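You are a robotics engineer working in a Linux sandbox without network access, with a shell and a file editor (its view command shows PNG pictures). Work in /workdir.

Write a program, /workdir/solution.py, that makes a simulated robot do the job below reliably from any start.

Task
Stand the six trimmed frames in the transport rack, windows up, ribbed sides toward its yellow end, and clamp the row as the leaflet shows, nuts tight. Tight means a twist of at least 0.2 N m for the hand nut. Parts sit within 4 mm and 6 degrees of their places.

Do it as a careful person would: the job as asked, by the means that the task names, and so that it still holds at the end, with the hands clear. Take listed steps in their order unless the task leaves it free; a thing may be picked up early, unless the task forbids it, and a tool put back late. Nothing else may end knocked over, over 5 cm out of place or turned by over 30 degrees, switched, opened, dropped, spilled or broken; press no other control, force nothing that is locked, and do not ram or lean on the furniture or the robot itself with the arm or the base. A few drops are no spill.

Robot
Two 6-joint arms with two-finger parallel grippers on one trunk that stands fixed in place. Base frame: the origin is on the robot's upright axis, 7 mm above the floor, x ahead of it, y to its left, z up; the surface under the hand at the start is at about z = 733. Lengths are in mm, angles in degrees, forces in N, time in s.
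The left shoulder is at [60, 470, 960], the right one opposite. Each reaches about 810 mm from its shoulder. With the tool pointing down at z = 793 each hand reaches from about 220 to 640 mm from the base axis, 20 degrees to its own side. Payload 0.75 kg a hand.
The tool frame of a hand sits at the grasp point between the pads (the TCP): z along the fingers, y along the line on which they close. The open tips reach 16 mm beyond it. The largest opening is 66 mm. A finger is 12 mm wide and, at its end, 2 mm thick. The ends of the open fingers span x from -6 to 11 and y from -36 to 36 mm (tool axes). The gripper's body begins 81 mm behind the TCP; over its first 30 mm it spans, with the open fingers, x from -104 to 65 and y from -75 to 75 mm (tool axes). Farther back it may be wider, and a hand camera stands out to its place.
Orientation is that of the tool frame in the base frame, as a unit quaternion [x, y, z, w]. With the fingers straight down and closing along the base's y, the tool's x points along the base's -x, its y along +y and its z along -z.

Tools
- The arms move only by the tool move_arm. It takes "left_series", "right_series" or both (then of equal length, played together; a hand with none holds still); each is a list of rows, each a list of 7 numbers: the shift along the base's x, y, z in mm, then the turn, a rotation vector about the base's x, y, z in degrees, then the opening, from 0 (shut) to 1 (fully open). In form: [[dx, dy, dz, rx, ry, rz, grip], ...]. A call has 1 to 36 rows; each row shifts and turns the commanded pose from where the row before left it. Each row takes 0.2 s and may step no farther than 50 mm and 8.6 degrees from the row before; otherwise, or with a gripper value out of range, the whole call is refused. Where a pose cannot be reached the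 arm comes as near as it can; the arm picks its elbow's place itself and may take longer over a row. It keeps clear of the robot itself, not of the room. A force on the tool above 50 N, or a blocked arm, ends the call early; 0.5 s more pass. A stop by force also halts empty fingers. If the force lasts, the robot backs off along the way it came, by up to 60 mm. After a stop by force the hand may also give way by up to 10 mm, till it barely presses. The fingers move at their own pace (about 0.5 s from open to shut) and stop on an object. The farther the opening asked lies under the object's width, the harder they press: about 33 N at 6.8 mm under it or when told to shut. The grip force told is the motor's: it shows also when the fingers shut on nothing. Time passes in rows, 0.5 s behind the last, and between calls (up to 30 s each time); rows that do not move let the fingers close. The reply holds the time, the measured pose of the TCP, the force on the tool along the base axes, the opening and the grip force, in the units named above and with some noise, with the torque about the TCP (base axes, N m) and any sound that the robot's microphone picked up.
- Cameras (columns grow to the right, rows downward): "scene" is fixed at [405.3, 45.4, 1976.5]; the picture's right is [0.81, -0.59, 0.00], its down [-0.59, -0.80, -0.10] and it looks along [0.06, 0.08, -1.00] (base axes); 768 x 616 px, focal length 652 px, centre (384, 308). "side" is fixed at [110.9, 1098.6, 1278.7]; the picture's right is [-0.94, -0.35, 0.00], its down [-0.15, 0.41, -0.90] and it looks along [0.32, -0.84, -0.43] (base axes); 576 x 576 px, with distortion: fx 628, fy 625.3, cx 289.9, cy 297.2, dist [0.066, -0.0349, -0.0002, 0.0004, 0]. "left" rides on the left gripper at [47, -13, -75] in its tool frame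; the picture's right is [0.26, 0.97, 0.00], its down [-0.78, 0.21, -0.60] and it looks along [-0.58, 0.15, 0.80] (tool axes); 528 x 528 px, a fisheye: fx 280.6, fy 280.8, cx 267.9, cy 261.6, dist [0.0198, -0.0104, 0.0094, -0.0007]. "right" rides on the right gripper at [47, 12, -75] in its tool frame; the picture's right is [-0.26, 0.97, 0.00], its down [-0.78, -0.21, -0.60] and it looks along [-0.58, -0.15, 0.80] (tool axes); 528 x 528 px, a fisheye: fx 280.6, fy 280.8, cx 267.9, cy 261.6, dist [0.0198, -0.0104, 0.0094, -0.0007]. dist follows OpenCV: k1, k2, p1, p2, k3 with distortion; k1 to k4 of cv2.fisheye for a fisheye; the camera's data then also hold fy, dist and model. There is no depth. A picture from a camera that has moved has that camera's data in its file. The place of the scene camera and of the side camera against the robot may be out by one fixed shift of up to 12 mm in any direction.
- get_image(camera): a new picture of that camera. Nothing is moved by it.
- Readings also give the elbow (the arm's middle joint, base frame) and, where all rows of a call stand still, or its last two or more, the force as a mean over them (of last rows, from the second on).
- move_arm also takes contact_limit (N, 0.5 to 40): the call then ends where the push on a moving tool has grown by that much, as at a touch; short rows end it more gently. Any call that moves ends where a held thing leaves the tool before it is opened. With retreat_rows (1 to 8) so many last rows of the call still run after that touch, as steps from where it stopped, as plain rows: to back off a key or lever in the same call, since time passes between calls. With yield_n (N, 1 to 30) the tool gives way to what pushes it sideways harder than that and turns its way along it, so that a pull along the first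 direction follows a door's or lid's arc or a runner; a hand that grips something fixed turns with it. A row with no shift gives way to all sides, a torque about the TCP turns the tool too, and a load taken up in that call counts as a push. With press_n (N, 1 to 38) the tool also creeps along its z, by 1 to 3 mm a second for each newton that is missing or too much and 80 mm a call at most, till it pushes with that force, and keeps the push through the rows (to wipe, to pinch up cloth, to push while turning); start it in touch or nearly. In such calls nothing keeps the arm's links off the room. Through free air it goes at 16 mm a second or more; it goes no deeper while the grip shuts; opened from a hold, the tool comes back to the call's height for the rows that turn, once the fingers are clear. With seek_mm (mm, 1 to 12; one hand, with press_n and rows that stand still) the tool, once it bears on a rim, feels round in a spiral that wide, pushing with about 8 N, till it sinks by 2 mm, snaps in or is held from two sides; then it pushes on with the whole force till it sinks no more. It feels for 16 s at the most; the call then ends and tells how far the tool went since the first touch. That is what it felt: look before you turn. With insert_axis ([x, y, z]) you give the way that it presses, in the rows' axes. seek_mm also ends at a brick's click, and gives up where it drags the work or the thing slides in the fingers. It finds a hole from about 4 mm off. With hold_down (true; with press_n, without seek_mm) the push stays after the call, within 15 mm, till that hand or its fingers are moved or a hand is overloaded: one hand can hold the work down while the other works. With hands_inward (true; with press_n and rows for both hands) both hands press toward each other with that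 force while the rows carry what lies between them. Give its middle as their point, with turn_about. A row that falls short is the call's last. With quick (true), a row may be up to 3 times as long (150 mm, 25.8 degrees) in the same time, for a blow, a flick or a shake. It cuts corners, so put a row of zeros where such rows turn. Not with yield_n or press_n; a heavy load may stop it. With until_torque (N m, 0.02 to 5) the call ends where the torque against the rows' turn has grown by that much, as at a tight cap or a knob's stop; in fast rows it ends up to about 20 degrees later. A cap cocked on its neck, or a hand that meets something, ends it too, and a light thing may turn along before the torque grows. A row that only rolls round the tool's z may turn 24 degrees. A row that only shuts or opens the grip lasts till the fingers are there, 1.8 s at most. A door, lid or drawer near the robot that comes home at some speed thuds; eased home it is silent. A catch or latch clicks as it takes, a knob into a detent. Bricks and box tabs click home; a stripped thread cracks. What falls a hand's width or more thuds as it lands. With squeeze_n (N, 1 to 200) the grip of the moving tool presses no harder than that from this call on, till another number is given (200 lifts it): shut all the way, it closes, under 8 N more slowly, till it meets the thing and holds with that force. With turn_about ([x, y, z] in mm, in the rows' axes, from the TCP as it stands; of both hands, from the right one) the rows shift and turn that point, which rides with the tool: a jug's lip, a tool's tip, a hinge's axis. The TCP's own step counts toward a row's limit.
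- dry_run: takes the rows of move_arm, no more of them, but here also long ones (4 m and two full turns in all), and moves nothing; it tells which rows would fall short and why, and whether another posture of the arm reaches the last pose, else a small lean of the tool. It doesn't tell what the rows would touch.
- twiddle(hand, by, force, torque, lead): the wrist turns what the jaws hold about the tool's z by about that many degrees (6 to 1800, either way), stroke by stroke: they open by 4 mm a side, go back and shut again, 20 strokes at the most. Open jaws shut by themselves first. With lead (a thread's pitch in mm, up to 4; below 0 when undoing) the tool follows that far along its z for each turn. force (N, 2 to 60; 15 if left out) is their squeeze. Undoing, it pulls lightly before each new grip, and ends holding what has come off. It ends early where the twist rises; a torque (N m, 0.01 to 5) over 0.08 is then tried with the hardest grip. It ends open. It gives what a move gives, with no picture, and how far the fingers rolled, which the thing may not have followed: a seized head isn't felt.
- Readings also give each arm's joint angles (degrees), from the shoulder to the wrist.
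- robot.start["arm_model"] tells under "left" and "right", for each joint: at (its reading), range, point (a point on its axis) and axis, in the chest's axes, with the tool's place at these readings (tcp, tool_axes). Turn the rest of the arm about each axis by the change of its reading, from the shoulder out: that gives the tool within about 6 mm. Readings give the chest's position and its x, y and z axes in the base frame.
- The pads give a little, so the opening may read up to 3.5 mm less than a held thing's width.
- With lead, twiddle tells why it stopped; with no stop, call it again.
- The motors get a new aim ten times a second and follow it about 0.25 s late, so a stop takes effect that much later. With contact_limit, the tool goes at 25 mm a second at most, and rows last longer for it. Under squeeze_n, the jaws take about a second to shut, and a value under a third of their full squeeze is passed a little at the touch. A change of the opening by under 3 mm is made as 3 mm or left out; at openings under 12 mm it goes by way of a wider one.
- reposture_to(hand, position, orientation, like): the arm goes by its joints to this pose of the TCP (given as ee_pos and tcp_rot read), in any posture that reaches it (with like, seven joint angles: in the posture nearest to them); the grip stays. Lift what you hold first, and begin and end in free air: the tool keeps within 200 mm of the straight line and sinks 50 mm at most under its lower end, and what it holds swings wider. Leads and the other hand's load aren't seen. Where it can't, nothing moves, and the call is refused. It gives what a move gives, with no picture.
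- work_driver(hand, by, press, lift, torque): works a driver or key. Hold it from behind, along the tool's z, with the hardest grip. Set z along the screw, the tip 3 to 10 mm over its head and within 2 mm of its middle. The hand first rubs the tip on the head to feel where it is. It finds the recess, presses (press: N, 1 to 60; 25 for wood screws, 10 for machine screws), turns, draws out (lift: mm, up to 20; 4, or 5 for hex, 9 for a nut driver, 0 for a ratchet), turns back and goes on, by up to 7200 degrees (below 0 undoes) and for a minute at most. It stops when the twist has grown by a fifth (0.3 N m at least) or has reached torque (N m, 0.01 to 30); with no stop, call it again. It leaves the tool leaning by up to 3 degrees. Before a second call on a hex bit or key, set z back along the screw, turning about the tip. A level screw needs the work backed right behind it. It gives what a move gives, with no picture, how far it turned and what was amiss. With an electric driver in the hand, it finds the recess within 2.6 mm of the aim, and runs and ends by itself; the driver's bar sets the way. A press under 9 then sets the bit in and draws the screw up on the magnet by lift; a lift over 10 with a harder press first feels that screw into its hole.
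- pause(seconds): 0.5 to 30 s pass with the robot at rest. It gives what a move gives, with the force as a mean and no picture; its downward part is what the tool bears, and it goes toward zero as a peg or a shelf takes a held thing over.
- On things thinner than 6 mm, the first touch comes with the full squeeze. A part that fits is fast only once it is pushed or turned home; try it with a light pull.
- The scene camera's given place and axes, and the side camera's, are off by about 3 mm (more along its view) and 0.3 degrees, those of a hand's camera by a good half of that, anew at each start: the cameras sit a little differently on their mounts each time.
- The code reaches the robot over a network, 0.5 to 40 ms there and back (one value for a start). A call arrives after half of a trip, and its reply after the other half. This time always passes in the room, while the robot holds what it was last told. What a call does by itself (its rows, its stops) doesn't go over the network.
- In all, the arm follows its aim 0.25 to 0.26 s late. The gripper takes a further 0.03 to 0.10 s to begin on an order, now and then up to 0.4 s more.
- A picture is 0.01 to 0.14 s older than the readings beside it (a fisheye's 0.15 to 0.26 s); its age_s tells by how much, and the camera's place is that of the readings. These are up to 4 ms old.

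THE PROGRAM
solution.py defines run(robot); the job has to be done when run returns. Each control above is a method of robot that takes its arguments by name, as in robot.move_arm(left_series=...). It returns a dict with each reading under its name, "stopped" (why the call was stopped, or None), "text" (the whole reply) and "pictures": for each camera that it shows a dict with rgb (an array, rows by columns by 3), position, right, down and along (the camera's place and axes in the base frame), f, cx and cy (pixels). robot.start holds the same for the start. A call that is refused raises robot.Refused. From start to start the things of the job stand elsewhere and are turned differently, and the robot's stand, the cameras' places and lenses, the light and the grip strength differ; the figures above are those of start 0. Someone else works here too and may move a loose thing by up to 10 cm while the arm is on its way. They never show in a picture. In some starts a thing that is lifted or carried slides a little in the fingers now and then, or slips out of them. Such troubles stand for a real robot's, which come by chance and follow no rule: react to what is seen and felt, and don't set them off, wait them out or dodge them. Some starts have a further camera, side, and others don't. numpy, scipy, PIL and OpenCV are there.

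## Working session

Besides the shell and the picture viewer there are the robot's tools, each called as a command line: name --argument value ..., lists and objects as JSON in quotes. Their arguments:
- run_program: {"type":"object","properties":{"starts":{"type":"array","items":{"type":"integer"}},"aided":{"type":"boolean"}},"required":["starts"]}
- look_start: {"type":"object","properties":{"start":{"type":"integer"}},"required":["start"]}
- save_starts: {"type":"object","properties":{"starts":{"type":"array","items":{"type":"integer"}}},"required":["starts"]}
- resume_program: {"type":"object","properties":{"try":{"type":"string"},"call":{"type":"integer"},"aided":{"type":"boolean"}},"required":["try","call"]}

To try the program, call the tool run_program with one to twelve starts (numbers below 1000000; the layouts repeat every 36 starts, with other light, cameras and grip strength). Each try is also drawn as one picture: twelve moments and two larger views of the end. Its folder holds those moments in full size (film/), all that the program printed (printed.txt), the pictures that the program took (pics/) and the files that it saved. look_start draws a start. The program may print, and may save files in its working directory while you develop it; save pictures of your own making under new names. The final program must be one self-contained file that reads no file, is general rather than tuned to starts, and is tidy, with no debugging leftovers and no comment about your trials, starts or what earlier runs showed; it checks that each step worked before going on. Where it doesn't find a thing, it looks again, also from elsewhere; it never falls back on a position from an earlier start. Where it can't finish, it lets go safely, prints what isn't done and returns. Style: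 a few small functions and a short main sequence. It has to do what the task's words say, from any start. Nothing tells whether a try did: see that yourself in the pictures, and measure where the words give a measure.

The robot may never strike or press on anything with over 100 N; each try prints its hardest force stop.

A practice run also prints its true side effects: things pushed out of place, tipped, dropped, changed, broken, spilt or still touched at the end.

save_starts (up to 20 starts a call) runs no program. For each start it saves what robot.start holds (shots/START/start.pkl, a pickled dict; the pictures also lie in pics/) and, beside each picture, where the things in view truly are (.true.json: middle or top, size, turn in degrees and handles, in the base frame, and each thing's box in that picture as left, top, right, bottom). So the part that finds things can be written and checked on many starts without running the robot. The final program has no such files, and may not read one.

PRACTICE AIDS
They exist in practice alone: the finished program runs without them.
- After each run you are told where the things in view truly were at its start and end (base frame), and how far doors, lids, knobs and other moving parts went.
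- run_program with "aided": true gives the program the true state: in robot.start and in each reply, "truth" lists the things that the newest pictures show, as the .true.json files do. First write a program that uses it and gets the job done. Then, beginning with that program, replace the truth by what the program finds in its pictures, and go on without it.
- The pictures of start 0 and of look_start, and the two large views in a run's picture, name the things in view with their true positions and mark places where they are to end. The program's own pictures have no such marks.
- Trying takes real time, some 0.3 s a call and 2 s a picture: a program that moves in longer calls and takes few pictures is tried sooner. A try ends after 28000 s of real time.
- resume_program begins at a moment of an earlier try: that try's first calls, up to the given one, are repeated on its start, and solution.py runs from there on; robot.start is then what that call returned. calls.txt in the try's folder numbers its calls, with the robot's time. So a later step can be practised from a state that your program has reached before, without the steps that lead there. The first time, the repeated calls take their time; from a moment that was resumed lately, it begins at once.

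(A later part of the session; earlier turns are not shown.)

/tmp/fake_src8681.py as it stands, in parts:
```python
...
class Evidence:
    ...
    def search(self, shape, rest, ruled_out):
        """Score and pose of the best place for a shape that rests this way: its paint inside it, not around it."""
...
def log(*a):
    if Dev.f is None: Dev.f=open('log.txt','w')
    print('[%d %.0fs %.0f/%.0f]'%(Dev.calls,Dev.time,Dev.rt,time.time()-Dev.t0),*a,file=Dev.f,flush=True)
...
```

```bash
cd /workdir; cat src/8_skills.py
```

```text
# ---------------------------------------------------------------- taking and putting

IN_HAND, IN_RACK = [1, 1, 1, 1.5, 2.5, 1.5], [1, 1, 1, .5, .5, .5]


def go(arm, tool):
    if not arm.other.held:
        travel(arm.other, AWAY)
    travel(arm, arm.ik(tool))


def open_around(arm, thing, tool):
    """Open so that the fingers have most room there, on their inner and their outer sides."""
    space = Space(arm, thing)
    arm.grip(arm.width + max(range(SPARE, 21, 2), key=lambda spare: min(
        spare / 2, 1 + space.distances(apply(tool, np.vstack(fingers(arm.width + spare))) + 8 * Z).min())))


def let_go(arm, M, carrier, sigma):
    thing, arm.held = arm.held, None
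    thing.put(M, carrier, sigma)
    open_around(arm, thing, arm.tool)
    glide(arm, arm.tool @ BACK_OFF)
    arm.learn()


def approach(thing, hold):
    open_around(hold.arm, thing, thing.pose @ hold.grasp)
    go(hold.arm, thing.pose @ hold.grasp @ BACK_OFF)
    return glance(hold.arm, thing)


def take(thing, hold):
    """Grip a thing and lift it, or take it over from the other hand."""
    arm, arm.width = hold.arm, hold.width
    if not approach(thing, hold):
        confirm(pictures_of(thing), thing)
        approach(thing, hold)
    settle(arm, thing.pose @ hold.grasp @ pose(-24 * Z), 1.5)
    settle(arm, thing.pose @ hold.grasp, 1.2)
    arm.grip(0)
    if not hold.width / 3 - 2 < arm.opening < hold.width + 5:
        raise Trouble(f"the fingers missed a {thing.kind}")
    arm.held = thing
    if arm.other.held:
        let_go(arm.other, thing.pose, arm, IN_HAND)
    else:
        thing.put(thing.pose, arm, IN_HAND)
        glide(arm, raised(arm.tool, 45), 8)
        arm.learn()
    glance(arm, thing)


def lose(arm):
    """Expect a thing that has left the fingers on whatever lies beneath."""
    thing, space = arm.held, Space(arm)
    falling = raised(thing.pose, -np.arange(0, 900, 3)[:, None])
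    M = next((M for M in falling if space.distances(apply(M, thing.shape.points)).min() < 0), thing.pose)
    thing.put(M, arm.world, leeway(M))
    arm.held = None


def hold_of(arm):
    return Hold(0, arm, arm.grasp, arm.width, slack=3)


def lowest_points(arm, M):
    """The corners that the held thing stands on at M, in the tool's frame."""
    corners = arm.held.shape.corners
    return apply(inv(arm.grasp), corners[np.argsort(apply(M, corners)[:, 2])[:4]])


def set_down(arm, M):
    local = inv(arm.world.table) @ M
    go(arm, raised(M, 30) @ arm.grasp)
    if not glance(arm, arm.held):
        confirm(pictures_of(arm.held), arm.held)
    M = arm.world.table @ local
    settle(arm, raised(M, 7) @ arm.grasp, 1.5, lowest_points(arm, M))
    glide(arm, raised(M, -3) @ arm.grasp, 4)
    let_go(arm, M, arm.world, 1.5 * ON_TABLE)


def put_aside(arm):
    swaps = exchanges(arm.held, [hold_of(arm)], any_holds(arm.held), ways=[False])
    if not swaps:
        raise Trouble(f"there is no place to put a {arm.held.kind} down")
    set_down(arm, swaps[0].pose)


def takes_of(thing):
    return holds_at(thing, thing.pose, raised(thing.pose, 45))


def examine(thing):
    """Take a close look at a loose thing."""
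    world, shots = thing.world, pictures_of(thing)
    world.things.remove(thing)
    *_, M = max((try_out(shots, thing.kind, M) for M in lookalikes(thing)), key=first)
    world.things.append(thing)
    thing.put(M, world, leeway(M))
    confirm(shots, thing)


def clear_behind_rack(world):
    """Fetch small parts from behind the rack before the frames bar the way to them."""
    for thing in world.all("nut"):
        if not thing.seat and in_shadow(world, thing.pose, 90) and takes_of(thing):
            examine(thing)
            for hold in sorted(takes_of(thing).values(), key=first)[:1]:
                take(thing, hold)
                put_aside(hold.arm)


# ---------------------------------------------------------------- filling the rack

Seat = collections.namedtuple("Seat", "kind local depth play slants", defaults=[pose()[None]])
UPRIGHT, BAR_Z, PITCH, FIRST_TURN, TIGHT = turn(Z, 90) @ turn(X, 90), 171, 1.25, 45, .3
SEATS = [*[Seat("frame", pose((x, 0, 88)) @ UPRIGHT, 12, 2.2) for x in range(-105, 106, 42)],
         *[Seat("pad", pose((s * 138.3, 0, 58)), 10, 1.5, pose(-42 * Z, s * np.outer([8, 5], Y)) @ pose(44 * Z))
           for s in (-1, 1)],
         *[Seat("tube", pose((x, 0, 91)), 177, .8) for x in (-STUD_X, STUD_X)],
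         Seat("bar", pose(BAR_Z * Z), 21, 1, turn(X, sorted(range(-21, 22, 3), key=abs))),
         *[Seat("nut", pose((x, 0, STUD_TOP + 5)), 3, .8) for x in (-STUD_X, STUD_X)]]
RING = turn(Z, [0, 180, 60, 240, 120, 300])[:, :3, 0]
NUDGES = np.vstack([0 * RING[:2], RING, 0 * RING[:2], 2 * RING])


def leaves_of(thing, seat, only=None):
    """The holds in which the thing can go into its seat; it goes in at more of a slant only if the arms need that."""
    leaves = {}
    for slant, penalty in zip(seat.slants, gap(seat.slants[0], seat.slants)[1] / 3):
        if all(hold.cost > penalty + 2 for hold in leaves.values()):
            M = thing.world.rack.pose @ seat.local @ slant
            also = raised(M, seat.depth + 8), M @ turn(Z, -FIRST_TURN * (seat.kind == "nut"))
            for key, hold in holds_at(thing, M, *also, only=only).items():
                hold = hold._replace(cost=hold.cost + penalty, slant=slant)
                leaves[key] = min(leaves.get(key, hold), hold, key=first)
    return leaves


def choose(world, seat):
    """A loose thing for the seat, the hold to pick it up in, and the holds in which it can go in."""
    rack = world.rack.pose
    loose = [thing for thing in world.all(seat.kind) if not thing.seat]
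    for thing in sorted(loose, key=lambda thing: ((inv(rack) @ thing.pose)[0, 3] > 0, gap(thing.pose, rack @ seat.local)[0])):
        examine(thing)
        takes, leaves = takes_of(thing), leaves_of(thing, seat)
        if takes and leaves:
            easiest = min(takes.values(), key=first)
            plans = [(takes[key].cost + leaves[key].cost, takes[key]) for key in takes if key in leaves] + [(99, easiest)]
            if min(plans, key=first)[0] > easiest.cost + min(leaves.values(), key=first).cost + 3:
                plans += exchanges(thing, takes.values(), leaves.values())
            return thing, min(plans, key=first)[1], leaves.values()
    raise Trouble(f"no {seat.kind} can be taken to its place")


def fetch(world, seat):
    """Get a thing into a hand that can seat it; returns the hold in which it goes in."""
    thing, hold, leaves = choose(world, seat)
    for attempt in range(5):
        take(thing, hold)
        arm = hold.arm
        plans = list(leaves_of(thing, seat, only=hold_of(arm)).values())
        if not plans or plans[0].cost > min(leaves, key=first).cost + 3 + 2 * attempt:
            plans += next_exchanges(thing, hold_of(arm), leaves)
        if not plans:
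            break
        plan = min(plans, key=first)
        if isinstance(plan, Hold):
            return plan
        if plan.in_air:
            go(arm, plan.pose @ arm.grasp)
        else:
            set_down(arm, plan.pose)
        hold = plan.new
    raise Trouble(f"no hand gets a hold that lets a {seat.kind} go in")


def lower(arm, M, goal):
    """Bring the held thing down to this height over M, if it follows; returns its height."""
    glide(arm, raised(M, goal) @ arm.grasp, 4)
    return (arm.held.pose - M)[2, 3]


def rub(arm, M):
    """Work the held thing to and fro across M."""
    ways = np.array([X, -X, 0 * X, Y, -Y, 0 * X]) @ arm.world.rack.pose[:3, :3].T
    size = 2.2 + norm(lowest_points(arm, M).mean(0)) / 35
    follow({arm: arm.ik(pose(size * ways) @ M @ arm.grasp)}, 7)


def poke(arm, M, depth):
    """Feel the held thing down onto M; returns how far above M it stays."""
    settle(arm, raised(M, depth + 4) @ arm.grasp, .5, lowest_points(arm, M))
    for goal in [goal for goal in (depth - 8, depth - 16, *range(depth - 24, 0, -25)) if goal > 0] + [-5]:
        if goal < depth - 30:
            travel(arm.other, AWAY)
        height = lower(arm, M, goal)
        if height > max(goal + 4.5, .5 if arm.held.kind == "nut" else 3):
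            rub(arm, raised(M, height - 2.5))
            height = lower(arm, M, goal)
        if height > goal + 4.5:
            break
    return height


def thread_takes(arm):
    """Give the nut a first turn and a light pull: on its thread it holds the hand down, or else the rack comes along."""
    world = arm.world
    glide(arm, raised(arm.held.pose, -5) @ pose(spin=-FIRST_TURN * arm.held.pose[2, :3]) @ arm.grasp, 30)
    glance(arm.other, world.rack)
    M, at_rest = arm.held.pose, fitting_edges([world.last_shot[arm.other]], world.all("bar")).sum()
    rises = any(lower(arm, M, height) > 5 for height in (4, 10))
    if rises and fitting_edges([Shot(world, arm.other)], world.all("bar")).sum() >= .7 * at_rest:
        return False
    lower(arm, M, 0)
    return True


def insert(arm, seat, local):
    """Feel the held thing into this pose in the rack."""
    thing, rack = arm.held, arm.world.rack
    go(arm, raised(rack.pose @ local, seat.depth + 10) @ arm.grasp)
    for nudge in pose(seat.play * NUDGES):
        confirm(pictures_of(thing, apply(arm.tool, lowest_points(arm, rack.pose @ local)).mean(0)), thing, rack)
        if poke(arm, rack.pose @ nudge @ local, seat.depth) < 4 and (thing.kind != "nut" or thread_takes(arm)):
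            return
        glide(arm, raised(rack.pose @ nudge @ local, seat.depth + 10) @ arm.grasp, 8)
    raise Trouble(f"a {thing.kind} does not go in")


def straighten(arm, M, slant):
    """A pad goes in leaning, to keep the hand off the frames: swing the loosened fingertips in, so that it stands at M."""
    arm.grip(arm.width + SPARE)
    glide(arm, M @ pose(100 * Z, 1.4 * spin_of(slant)) @ pose(-100 * Z) @ inv(M) @ arm.tool, 20)


def sits(thing, seat):
    """Whether the thing is in its seat, by position and by how upright it stands."""
    confirm(pictures_of(thing), thing.world.rack, thing)
    local = inv(thing.world.rack.pose) @ thing.pose
    upright = abs(local[2, :3] @ seat.local[2, :3]) > np.cos(np.radians(5))
    return upright and gap(local, seat.local)[0] < (10 if thing.kind == "tube" else 4)


def fill(world, seat):
    _, arm, grasp, *_, slant = fetch(world, seat)
    thing, rack, way_round = arm.held, world.rack, grasp @ inv(arm.grasp)
    insert(arm, seat, seat.local @ slant @ way_round)
    if seat.kind == "pad":
        straighten(arm, rack.pose @ seat.local, slant)
    let_go(arm, rack.pose @ seat.local @ way_round, rack, IN_RACK)
    if not any(sits(thing, seat) for _ in range(3)):
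        raise Trouble(f"a {seat.kind} does not sit in its place")
    thing.seat, world.setbacks = seat, 0


def longest_stroke(arm, nut):
    """Tool poses, around the nut's middle and 8 degrees apart, of the longest clockwise turn that the arm can make."""
    space, best = Space(arm, nut, AWAY), []
    top = place_of(nut.world.rack.pose @ nut.seat.local)
    for grasp in GRASPS["nut"][0]:
        ring, stroke = pose(2 * Z) @ turn(Z, -np.arange(0, 720, 8)) @ grasp, []
        low, high = (arm.ik(pose(top + height * Z) @ ring) for height in (-9, 16))
        usable = in_reach(low) & in_reach(high) & (abs(low - np.roll(low, 1, 0)).max(1) < 25) & (low[:, 2] > 32)
        for tool, q, fine in zip(ring, low, usable) if usable.sum() > 2 * len(best) else ():
            stroke = stroke + [tool] if fine and space.clearance(q, 46) > 1 else []
            best = max(best, stroke, key=len)
    return np.array(best)


def turn_nut(arm, nut, stroke, opening, friction):
    """One stroke in short steps, which ends where the nut is tight; returns the twists, less the arm's friction."""
    nut.world.rack.doubt(1.5, .5)
    glance(arm, nut)
    centre, sinking, twists = place_of(nut.pose), np.outer(np.arange(len(stroke)), Z) * PITCH / 45, []
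    path = arm.ik(pose(centre - sinking) @ stroke)
    settle(arm, pose(centre) @ stroke[0], 1.2)
    arm.grip(opening)
    for *step, idle in zip(path[1::2], path[2::2], friction):
        if opening or sum(twists[-2:]) < 2 * TIGHT:
            with contextlib.suppress(Trouble):
                follow({arm: step}, 40)
            twists.append(arm.torque[2] - idle)
            nut.local = pose(-sinking[2] * (not opening and twists[-1] < TIGHT)) @ nut.local
    arm.grip(46)
    follow({arm: arm.ik(pose(centre + 4 * Z) @ stroke[:2 * len(twists):3][::-1])}, 100)
    arm.learn()
    return twists


def tighten(nut):
    """Turn a nut down until a fresh stroke meets its twist at once; a stroke with open fingers tells the arm's friction."""
    rack = nut.world.rack
    stroke, arm = max(((longest_stroke(arm, nut), arm) for arm in nut.world.arms), key=lambda way: len(way[0]))
    if len(stroke) < 7:
        raise Trouble("no hand can turn a nut")
    nut.put(rack.pose @ pose((nut.seat.local[0, 3], 0, (inv(rack.pose) @ nut.pose)[2, 3])), rack, [.1, .1, 1, 0, 0, 0])
    arm.width = 30
    arm.grip(46)
    go(arm, pose(place_of(nut.pose) + 16 * Z) @ stroke[0])
    friction = turn_nut(arm, nut, stroke, 46, np.zeros(len(stroke)))
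    for _ in range(200 // len(friction) + 3):
        twists = turn_nut(arm, nut, stroke, 0, friction)
        if len(twists) <= 4 and sum(twists[-2:]) >= 2 * TIGHT and (inv(rack.pose) @ nut.pose)[2, 3] < BAR_Z + 18.5:
            glide(arm, raised(arm.tool, 20))
            return
    raise Trouble("a nut does not come tight")
```

```bash
cd /workdir; cat dev/ov.sh dev/lg.sh; ls dev; ls runs | tail -15; python3 - <<'E'
import glob,re,collections
import numpy as np
d=collections.defaultdict(list)
for f in glob.glob('runs/027_*/log.txt'):
    for l in open(f):
        m=re.search(r'v\d+_\d (\w+) (\w+) (\w+) (\d\.\d+)',l)
        if m: d[m[1],len(m[2]),m[3]].append(float(m[4]))
for k,v in sorted(d.items()): print(k,len(v),np.percentile(v,[0,10,25,50,90]).round(2))
E
```

```text
#!/bin/bash
# one line per seat
for r in "$@"; do echo "== $r"; python3 - $r <<'P'
import sys,re
o=''
for l in open('/workdir/runs/%s/log.txt'%sys.argv[1]):
    m=re.match(r'\[(\d+) (\d+)s \S+\] +(\S+) ?(.*)',l)
    if not m: continue
    n,t,k,r=m.groups(); w=r.split()
    if k=='CHECKPOINT' and r!='survey': o+='|%s@%s '%(re.sub(r'\W','',w[0])[:2],n)
    elif k=='TAKE': o+=re.search('left|right',r)[0][0].upper()+' '
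    elif k=='poke': o+='%.0f '%float(w[0])
    elif k=='rub': o+='~'
    elif k=='thread': o+='r%.0f '%float(w[2])
    elif k=='stroke': o+='!' if w[1]=='True' else '.'
    elif k=='sits' and w[0]=='False': o+='NOSIT '
    elif k=='TROUBLE': o+='\n  %s TROUBLE %s\n'%(n,r.replace('; the commanded pose is now the measured one','').replace('assemble ',''))
    elif k=='END': o+='END %ss %s'%(t,r)
print(o)
P
done
#!/bin/bash
awk -v a=${2:-0} -v b=${3:-999999} '{n=substr($1,2)+0} n>=a&&n<=b' /workdir/runs/$1/log.txt | sed -E 's/^\[([0-9]+) [^]]*\]/\1/; s/ +/ /g; s/\[ /[/g; s/\. /'" "'/g; s/\.\]/]/g; s/-0( |\])/0\1/g; s/^[0-9]+ v/v/' | cut -c1-${W:-190}
a.txt
b.txt
ba.py
ba_005_start0.pkl
ba_005_start4.pkl
ba_005_start9.pkl
base0.py
boxfit.py
boxposes.pkl
calib.pkl
carve.py
carve0.npz
carve1.npz
carve2.py
chain.py
chain.sh
ed.py
exp_nut.py
fake.py
fake.txt
fake0.txt
fake1.txt
fing.py
fing2.py
fit1.py
fit_bar.pkl
fit_frame.pkl
fit_nut.pkl
fit_pad.pkl
fit_rack.pkl
fit_tube.pkl
fr.py
fr2.py
fr3.py
geo.py
gk.py
kfit.py
kfit2.py
kin.py
kin_005_start0_off+sag+play.pkl
kin_005_start0_off+sag.pkl
kin_005_start0_off.pkl
kin_005_start4_off+sag+play.pkl
kin_005_start4_off+sag.pkl
kin_005_start4_off.pkl
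kin_005_start9_off+sag+play.pkl
kin_005_start9_off+sag.pkl
kin_005_start9_off.pkl
kposes9.pkl
lg.sh
lib.py
looks.txt
m.png
m2.png
meas.py
meas2.py
meas3.py
mont.py
nuttrack.py
ov.sh
poses_005_start0.pkl
poses_005_start4.pkl
poses_005_start9.pkl
prof.py
racktrack.py
res.py
res2.py
rv.py
rv2.py
scene9.pkl
sh.sh
summ.py
summ.txt
t.py
t10.py
t11.py
t12.py
t13.py
t14.py
t15.py
t2.py
t3.py
t4.py
t5.py
t6.py
t7.py
t8.py
t9.py
track.py
undef.py
vis0.bak
vis0.py
026_start2
026_start29
026_start5
026_start7
026_start9
027_start0
027_start1
027_start11
027_start14
027_start15
027_start2
027_start5
027_start6
027_start7
027_start9
('approach', 1, 'bar') 11 [0.93 0.93 0.95 0.98 1.  ]
('approach', 1, 'frame') 91 [0.14 0.73 0.87 0.92 0.99]
('approach', 1, 'nut') 25 [0.65 0.72 0.75 0.79 0.91]
('approach', 1, 'pad') 32 [0.42 0.85 0.9  0.93 1.  ]
('approach', 1, 'tube') 29 [0.77 0.85 0.91 0.96 0.99]
('examine', 2, 'bar') 13 [0.38 0.47 0.95 0.97 1.  ]
('examine', 2, 'frame') 65 [0.26 0.74 0.81 0.89 0.97]
('examine', 2, 'nut') 19 [0.01 0.7  0.76 0.8  0.82]
('examine', 2, 'pad') 27 [0.73 0.87 0.92 0.97 1.  ]
('examine', 2, 'tube') 20 [0.7  0.83 0.88 0.93 0.98]
('insert', 3, 'bar') 15 [0.65 0.75 0.8  0.82 0.9 ]
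('insert', 3, 'frame') 65 [0.65 0.78 0.85 0.88 0.95]
('insert', 3, 'nut') 51 [0.48 0.63 0.66 0.71 0.84]
('insert', 3, 'pad') 27 [0.72 0.79 0.85 0.93 0.97]
('insert', 3, 'rack') 184 [0.39 0.72 0.75 0.81 0.87]
('insert', 3, 'tube') 26 [0.89 0.92 0.94 0.96 0.98]
('look_around', 1, 'rack') 11 [0.84 0.88 0.92 0.94 0.97]
('look_around', 3, 'rack') 16 [0.66 0.71 0.74 0.78 0.84]
('set_down', 1, 'frame') 11 [0.62 0.79 0.84 0.85 0.97]
('set_down', 1, 'nut') 7 [0.72 0.77 0.82 0.97 0.99]
('set_down', 1, 'pad') 4 [0.99 0.99 0.99 0.99 0.99]
('sits', 2, 'bar') 9 [0.75 0.75 0.77 0.82 0.91]
('sits', 2, 'frame') 60 [0.62 0.76 0.8  0.84 0.91]
('sits', 2, 'nut') 16 [0.6  0.68 0.7  0.73 0.78]
('sits', 2, 'pad') 38 [0.71 0.76 0.88 0.96 1.  ]
('sits', 2, 'rack') 144 [0.43 0.71 0.77 0.8  0.87]
('sits', 2, 'tube') 20 [0.77 0.81 0.88 0.94 0.97]
('take', 1, 'bar') 11 [0.59 0.6  0.67 0.9  0.99]
('take', 1, 'frame') 87 [0.68 0.83 0.89 0.95 0.99]
('take', 1, 'nut') 25 [0.48 0.56 0.59 0.69 0.99]
('take', 1, 'pad') 31 [0.56 0.81 0.9  0.97 0.99]
('take', 1, 'tube') 29 [0.85 0.88 0.92 0.97 0.99]
('take', 2, 'pad') 1 [0.84 0.84 0.84 0.84 0.84]
('take', 3, 'frame') 2 [0.9  0.9  0.9  0.91 0.92]
('turn_nut', 1, 'nut') 248 [0.74 0.79 0.82 0.85 0.93]
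('withdraw', 3, 'bar') 1 [0.78 0.78 0.78 0.78 0.78]
('withdraw', 3, 'frame') 1 [0.94 0.94 0.94 0.94 0.94]
('withdraw', 3, 'nut') 2 [0.66 0.66 0.66 0.67 0.68]
```

```bash
cd /workdir; for f in runs/02[2-7]_*/log.txt; do awk -v f=$f '/ TAKE /{n++; k=$5} /TROUBLE/&&/(left the|slip|leaves|no longer)/{print f,"take",n,k,substr($0,1,150)}' $f; done; echo; for f in runs/02[2-7]_*/log.txt; do awk -v f=$f '/ TAKE /{n++} END{printf "%s:%d ",substr(f,6,length(f)-13),n}' $f; done
```

```text
runs/025_start0/log.txt take 21 nut [1524 2799s 2174/2715] TROUBLE stopped in row 15 (left hand): the held thing left the tool; the commanded pose is now the measured one @ assemble tigh
runs/025_start0/log.txt take 21 nut [1591 2897s 2244/2808] TROUBLE stopped in row 13 (left hand): the held thing left the tool; the commanded pose is now the measured one @ assemble tigh
runs/025_start0/log.txt take 21 nut [1657 2997s 2315/2901] TROUBLE stopped in row 12 (left hand): the held thing left the tool; the commanded pose is now the measured one @ assemble tigh
runs/025_start0/log.txt take 21 nut [1725 3097s 2383/2991] TROUBLE stopped in row 14 (left hand): the held thing left the tool; the commanded pose is now the measured one @ assemble tigh
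runs/025_start0/log.txt take 21 nut [1791 3196s 2444/3074] TROUBLE stopped in row 13 (left hand): the held thing left the tool; the commanded pose is now the measured one @ assemble tigh
runs/025_start0/log.txt take 21 nut [1857 3296s 2512/3163] TROUBLE stopped in row 16 (left hand): the held thing left the tool; the commanded pose is now the measured one @ assemble tigh
runs/025_start2/log.txt take 2 frame [469 708s 582/799] TROUBLE stopped in row 6 (left hand): the held thing left the tool; the commanded pose is now the measured one @ poke settle glide 
runs/025_start9/log.txt take 20 nut [1453 2748s 2112/2668] TROUBLE stopped in row 11 (left hand): the held thing left the tool; the commanded pose is now the measured one @ assemble tigh
runs/025_start9/log.txt take 20 nut [1521 2848s 2187/2765] TROUBLE stopped in row 17 (left hand): the held thing left the tool; the commanded pose is now the measured one @ assemble tigh
runs/025_start9/log.txt take 20 nut [1587 2948s 2260/2860] TROUBLE stopped in row 19 (left hand): the held thing left the tool; the commanded pose is now the measured one @ assemble tigh
runs/025_start9/log.txt take 20 nut [1653 3047s 2329/2951] TROUBLE stopped in row 18 (left hand): the held thing left the tool; the commanded pose is now the measured one @ assemble tigh
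runs/025_start9/log.txt take 20 nut [1719 3148s 2398/3044] TROUBLE stopped in row 19 (left hand): the held thing left the tool; the commanded pose is now the measured one @ assemble tigh
runs/025_start9/log.txt take 20 nut [1785 3247s 2472/3138] TROUBLE stopped in row 26 (left hand): the held thing left the tool; the commanded pose is now the measured one @ assemble tigh
runs/026_start1/log.txt take 17 nut [1360 2776s 2382/3242] TROUBLE stopped in row 18 (right hand): the held thing left the tool; the commanded pose is now the measured one @ assemble tig
runs/026_start2/log.txt take 18 bar [1365 2625s 1949/2856] TROUBLE stopped in row 6 (right hand): the held thing left the tool; the commanded pose is now the measured one @ insert go tra
runs/026_start7/log.txt take 4 frame [214 379s 249/524] TROUBLE stopped in row 9 (left hand): the held thing left the tool; the commanded pose is now the measured one @ fetch take glide f
runs/026_start9/log.txt take 16 nut [1085 2237s 1807/2594] TROUBLE stopped in row 35 (left hand): the held thing left the tool; the commanded pose is now the measured one @ assemble tigh
runs/026_start9/log.txt take 16 nut [1184 2423s 1969/2794] TROUBLE stopped in row 12 (left hand): the held thing left the tool; the commanded pose is now the measured one @ assemble tigh
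runs/026_start9/log.txt take 16 nut [1194 2440s 1989/2815] TROUBLE stopped in row 13 (left hand): the held thing left the tool; the commanded pose is now the measured one @ assemble tigh
runs/026_start9/log.txt take 16 nut [1261 2544s 2051/2910] TROUBLE stopped in row 14 (left hand): the held thing left the tool; the commanded pose is now the measured one @ assemble tigh
runs/026_start9/log.txt take 16 nut [1270 2560s 2073/2932] TROUBLE stopped in row 27 (left hand): the held thing left the tool; the commanded pose is now the measured one @ assemble tigh
runs/027_start1/log.txt take 1 frame [74 119s 70/358] TROUBLE stopped in row 9 (left hand): the held thing left the tool; the commanded pose is now the measured one @ fetch take glide fol
runs/027_start6/log.txt take 15 bar [910 1868s 1358/2308] TROUBLE stopped in row 6 (left hand): the held thing left the tool; the commanded pose is now the measured one @ fill insert gli
runs/027_start7/log.txt take 7 frame [361 689s 405/844] TROUBLE stopped in row 7 (right hand): the held thing left the tool; the commanded pose is now the measured one @ insert go travel 
runs/027_start7/log.txt take 9 frame [485 920s 542/1101] TROUBLE stopped in row 21 (right hand): the held thing left the tool; the commanded pose is now the measured one @ fetch take glid

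022_start13:0 022_start18:0 022_start23:0 022_start25:0 022_start27:0 022_start31:0 022_start6:0 022_start8:0 024_start6:0 025_start0:21 025_start2:2 025_start5:22 025_start9:20 026_start0:11 026_start1:17 026_start11:20 026_start2:20 026_start29:5 026_start5:19 026_start7:12 026_start9:16 027_start0:16 027_start1:18 027_start11:19 027_start14:18 027_start15:20 027_start2:22 027_start5:22 027_start6:15 027_start7:20 027_start9:16 
```

```bash
cd /workdir; W=170; export W; dev/lg.sh 027_start1 60 80; echo; dev/lg.sh 026_start7 195 220; echo; dev/lg.sh 027_start7 340 365; echo; dev/lg.sh 027_start7 470 490; echo; dev/lg.sh 026_start2 1345 1368; cat runs/027_start7/printed.txt | tail -20; ls runs/027_start7 | grep -v -E "^(im|v[0-9]|ck)"
```

```text
62 try 6 0.37
62 try -23 0.27
v0062_2 examine ll frame 0.98 moved 1.6 0.5 err [-1.3 0.4 0 0 0 -0.5]
62 TAKE frame [484 292 807] left at[0 67 -10] z[0.2 0 -1 ] y[-0.1 1 0 ] c0.4 [24 20 98 -6 53 31]
v0068_3 approach l frame 0.95 moved 0.1 0.3 err [-1.5 0.3 0 0 0 -0.8]
72 REPLY {'stopped': 'stopped in row 9 (left hand): the held thing left the tool; the commanded pose is now the measured one'}
74 TROUBLE stopped in row 9 (left hand): the held thing left the tool; the commanded pose is now the measured one @ fetch take glide follow play
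74 WITHDRAW right None
74 WITHDRAW left frame
76 CHECKPOINT survey

199 try 151 0.76
199 try 30 0.45
v0199_0 examine ll frame 0.84 moved 0.7 0.2 err [-1.7 2 0 0 0 -0.8]
199 TAKE frame [677 332 810] left at[-35 67 -10] z[0.6 -0.1 -0.8] y[0.1 1 0 ] c1.0 [14 31 90 -13 21 18]
v0206_1 approach l frame 0.70 moved 0.3 0.1 err [-1.6 1.7 0 0 0 -0.6]
212 REPLY {'stopped': 'stopped in row 9 (left hand): the held thing left the tool; the commanded pose is now the measured one'}
214 TROUBLE stopped in row 9 (left hand): the held thing left the tool; the commanded pose is now the measured one @ fetch take glide follow play
214 WITHDRAW right None
214 WITHDRAW left frame
216 CHECKPOINT survey

344 try 104 0.63
v0344_7 examine rr frame 0.87 moved 0.5 0.2 err [-0.4 -2.5 0 0 0 -0.8]
344 TAKE frame [588 -379 753] right at[-35 68 -7] z[0.3 0.1 -0.9] y[-0.2 1 0 ] c2.4 [19 37 100 -7 23 14]
v0350_8 approach r frame 0.95 moved 0.0 0.1 err [-0.4 -2.4 0 0 0 -0.7]
v0358_9 take r frame 0.94 moved 0.7 0.4 err [-0.7 -1.6 -0.3 -0.5 -0.1 -0.5]
358 taken open 14.3 off [-1 0.2 0.2] [0.1 -0.4 -0.3]
358 INSERT right [30 44 100 143 60 -69]
359 REPLY {'stopped': 'stopped in row 7 (right hand): the held thing left the tool; the commanded pose is now the measured one'}
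361 TROUBLE stopped in row 7 (right hand): the held thing left the tool; the commanded pose is now the measured one @ insert go travel follow play
361 WITHDRAW left None
361 WITHDRAW right frame
363 CHECKPOINT survey

473 try 180 0.74
v0473_8 examine rr frame 0.75 moved 1.1 0.1 err [-1.4 -2.6 0 0 0 0 ]
473 TAKE frame [333 -376 753] right at[-35 68 -7] z[0 0.2 -1 ] y[-1 0 0] c2.1 [6 13 151 34 18 -118]
v0479_9 approach r frame 0.93 moved 0.3 0.1 err [-1.5 -2.9 0 0 0 -0.1]
483 REPLY {'stopped': 'stopped in row 21 (right hand): the held thing left the tool; the commanded pose is now the measured one'}
485 TROUBLE stopped in row 21 (right hand): the held thing left the tool; the commanded pose is now the measured one @ fetch take glide follow play
485 WITHDRAW left None
485 WITHDRAW right frame
487 CHECKPOINT survey

v1350_0 examine rl bar 1.00 moved 1.0 0.0 err [1.3 -1.2 0 0 0 0.4]
1350 TAKE bar [337 -8 756] right at[0 0 5] z[0.2 0.7 -0.7] y[-1 0.1 -0.1] c3.4 [53 38 108 120 19 -148]
v1355_1 approach r bar 0.91 moved 0.1 0.1 err [1.3 -1.3 0 0 0 0.3]
v1361_2 take r bar 0.82 moved 3.1 5.4 err [2.5 -1.1 2 -1.2 -5.4 -1.2]
1361 taken open 30.2 off [0.2 0.1 1.4] [-1.9 -4.9 1.4]
1361 INSERT right [29 54 42 47 60 -77]
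1363 REPLY {'stopped': 'stopped in row 6 (right hand): the held thing left the tool; the commanded pose is now the measured one'}
1365 TROUBLE stopped in row 6 (right hand): the held thing left the tool; the commanded pose is now the measured one @ insert go travel follow play
1365 WITHDRAW left None
1365 WITHDRAW right bar
1367 CHECKPOINT survey
Trouble: stopped in row 7 (right hand): the held thing left the tool; the commanded pose is now the measured one
Trouble: stopped in row 21 (right hand): the held thing left the tool; the commanded pose is now the measured one
The row is clamped.
calls.txt
film
film.png
log.txt
pics
printed.txt
solution.py
```

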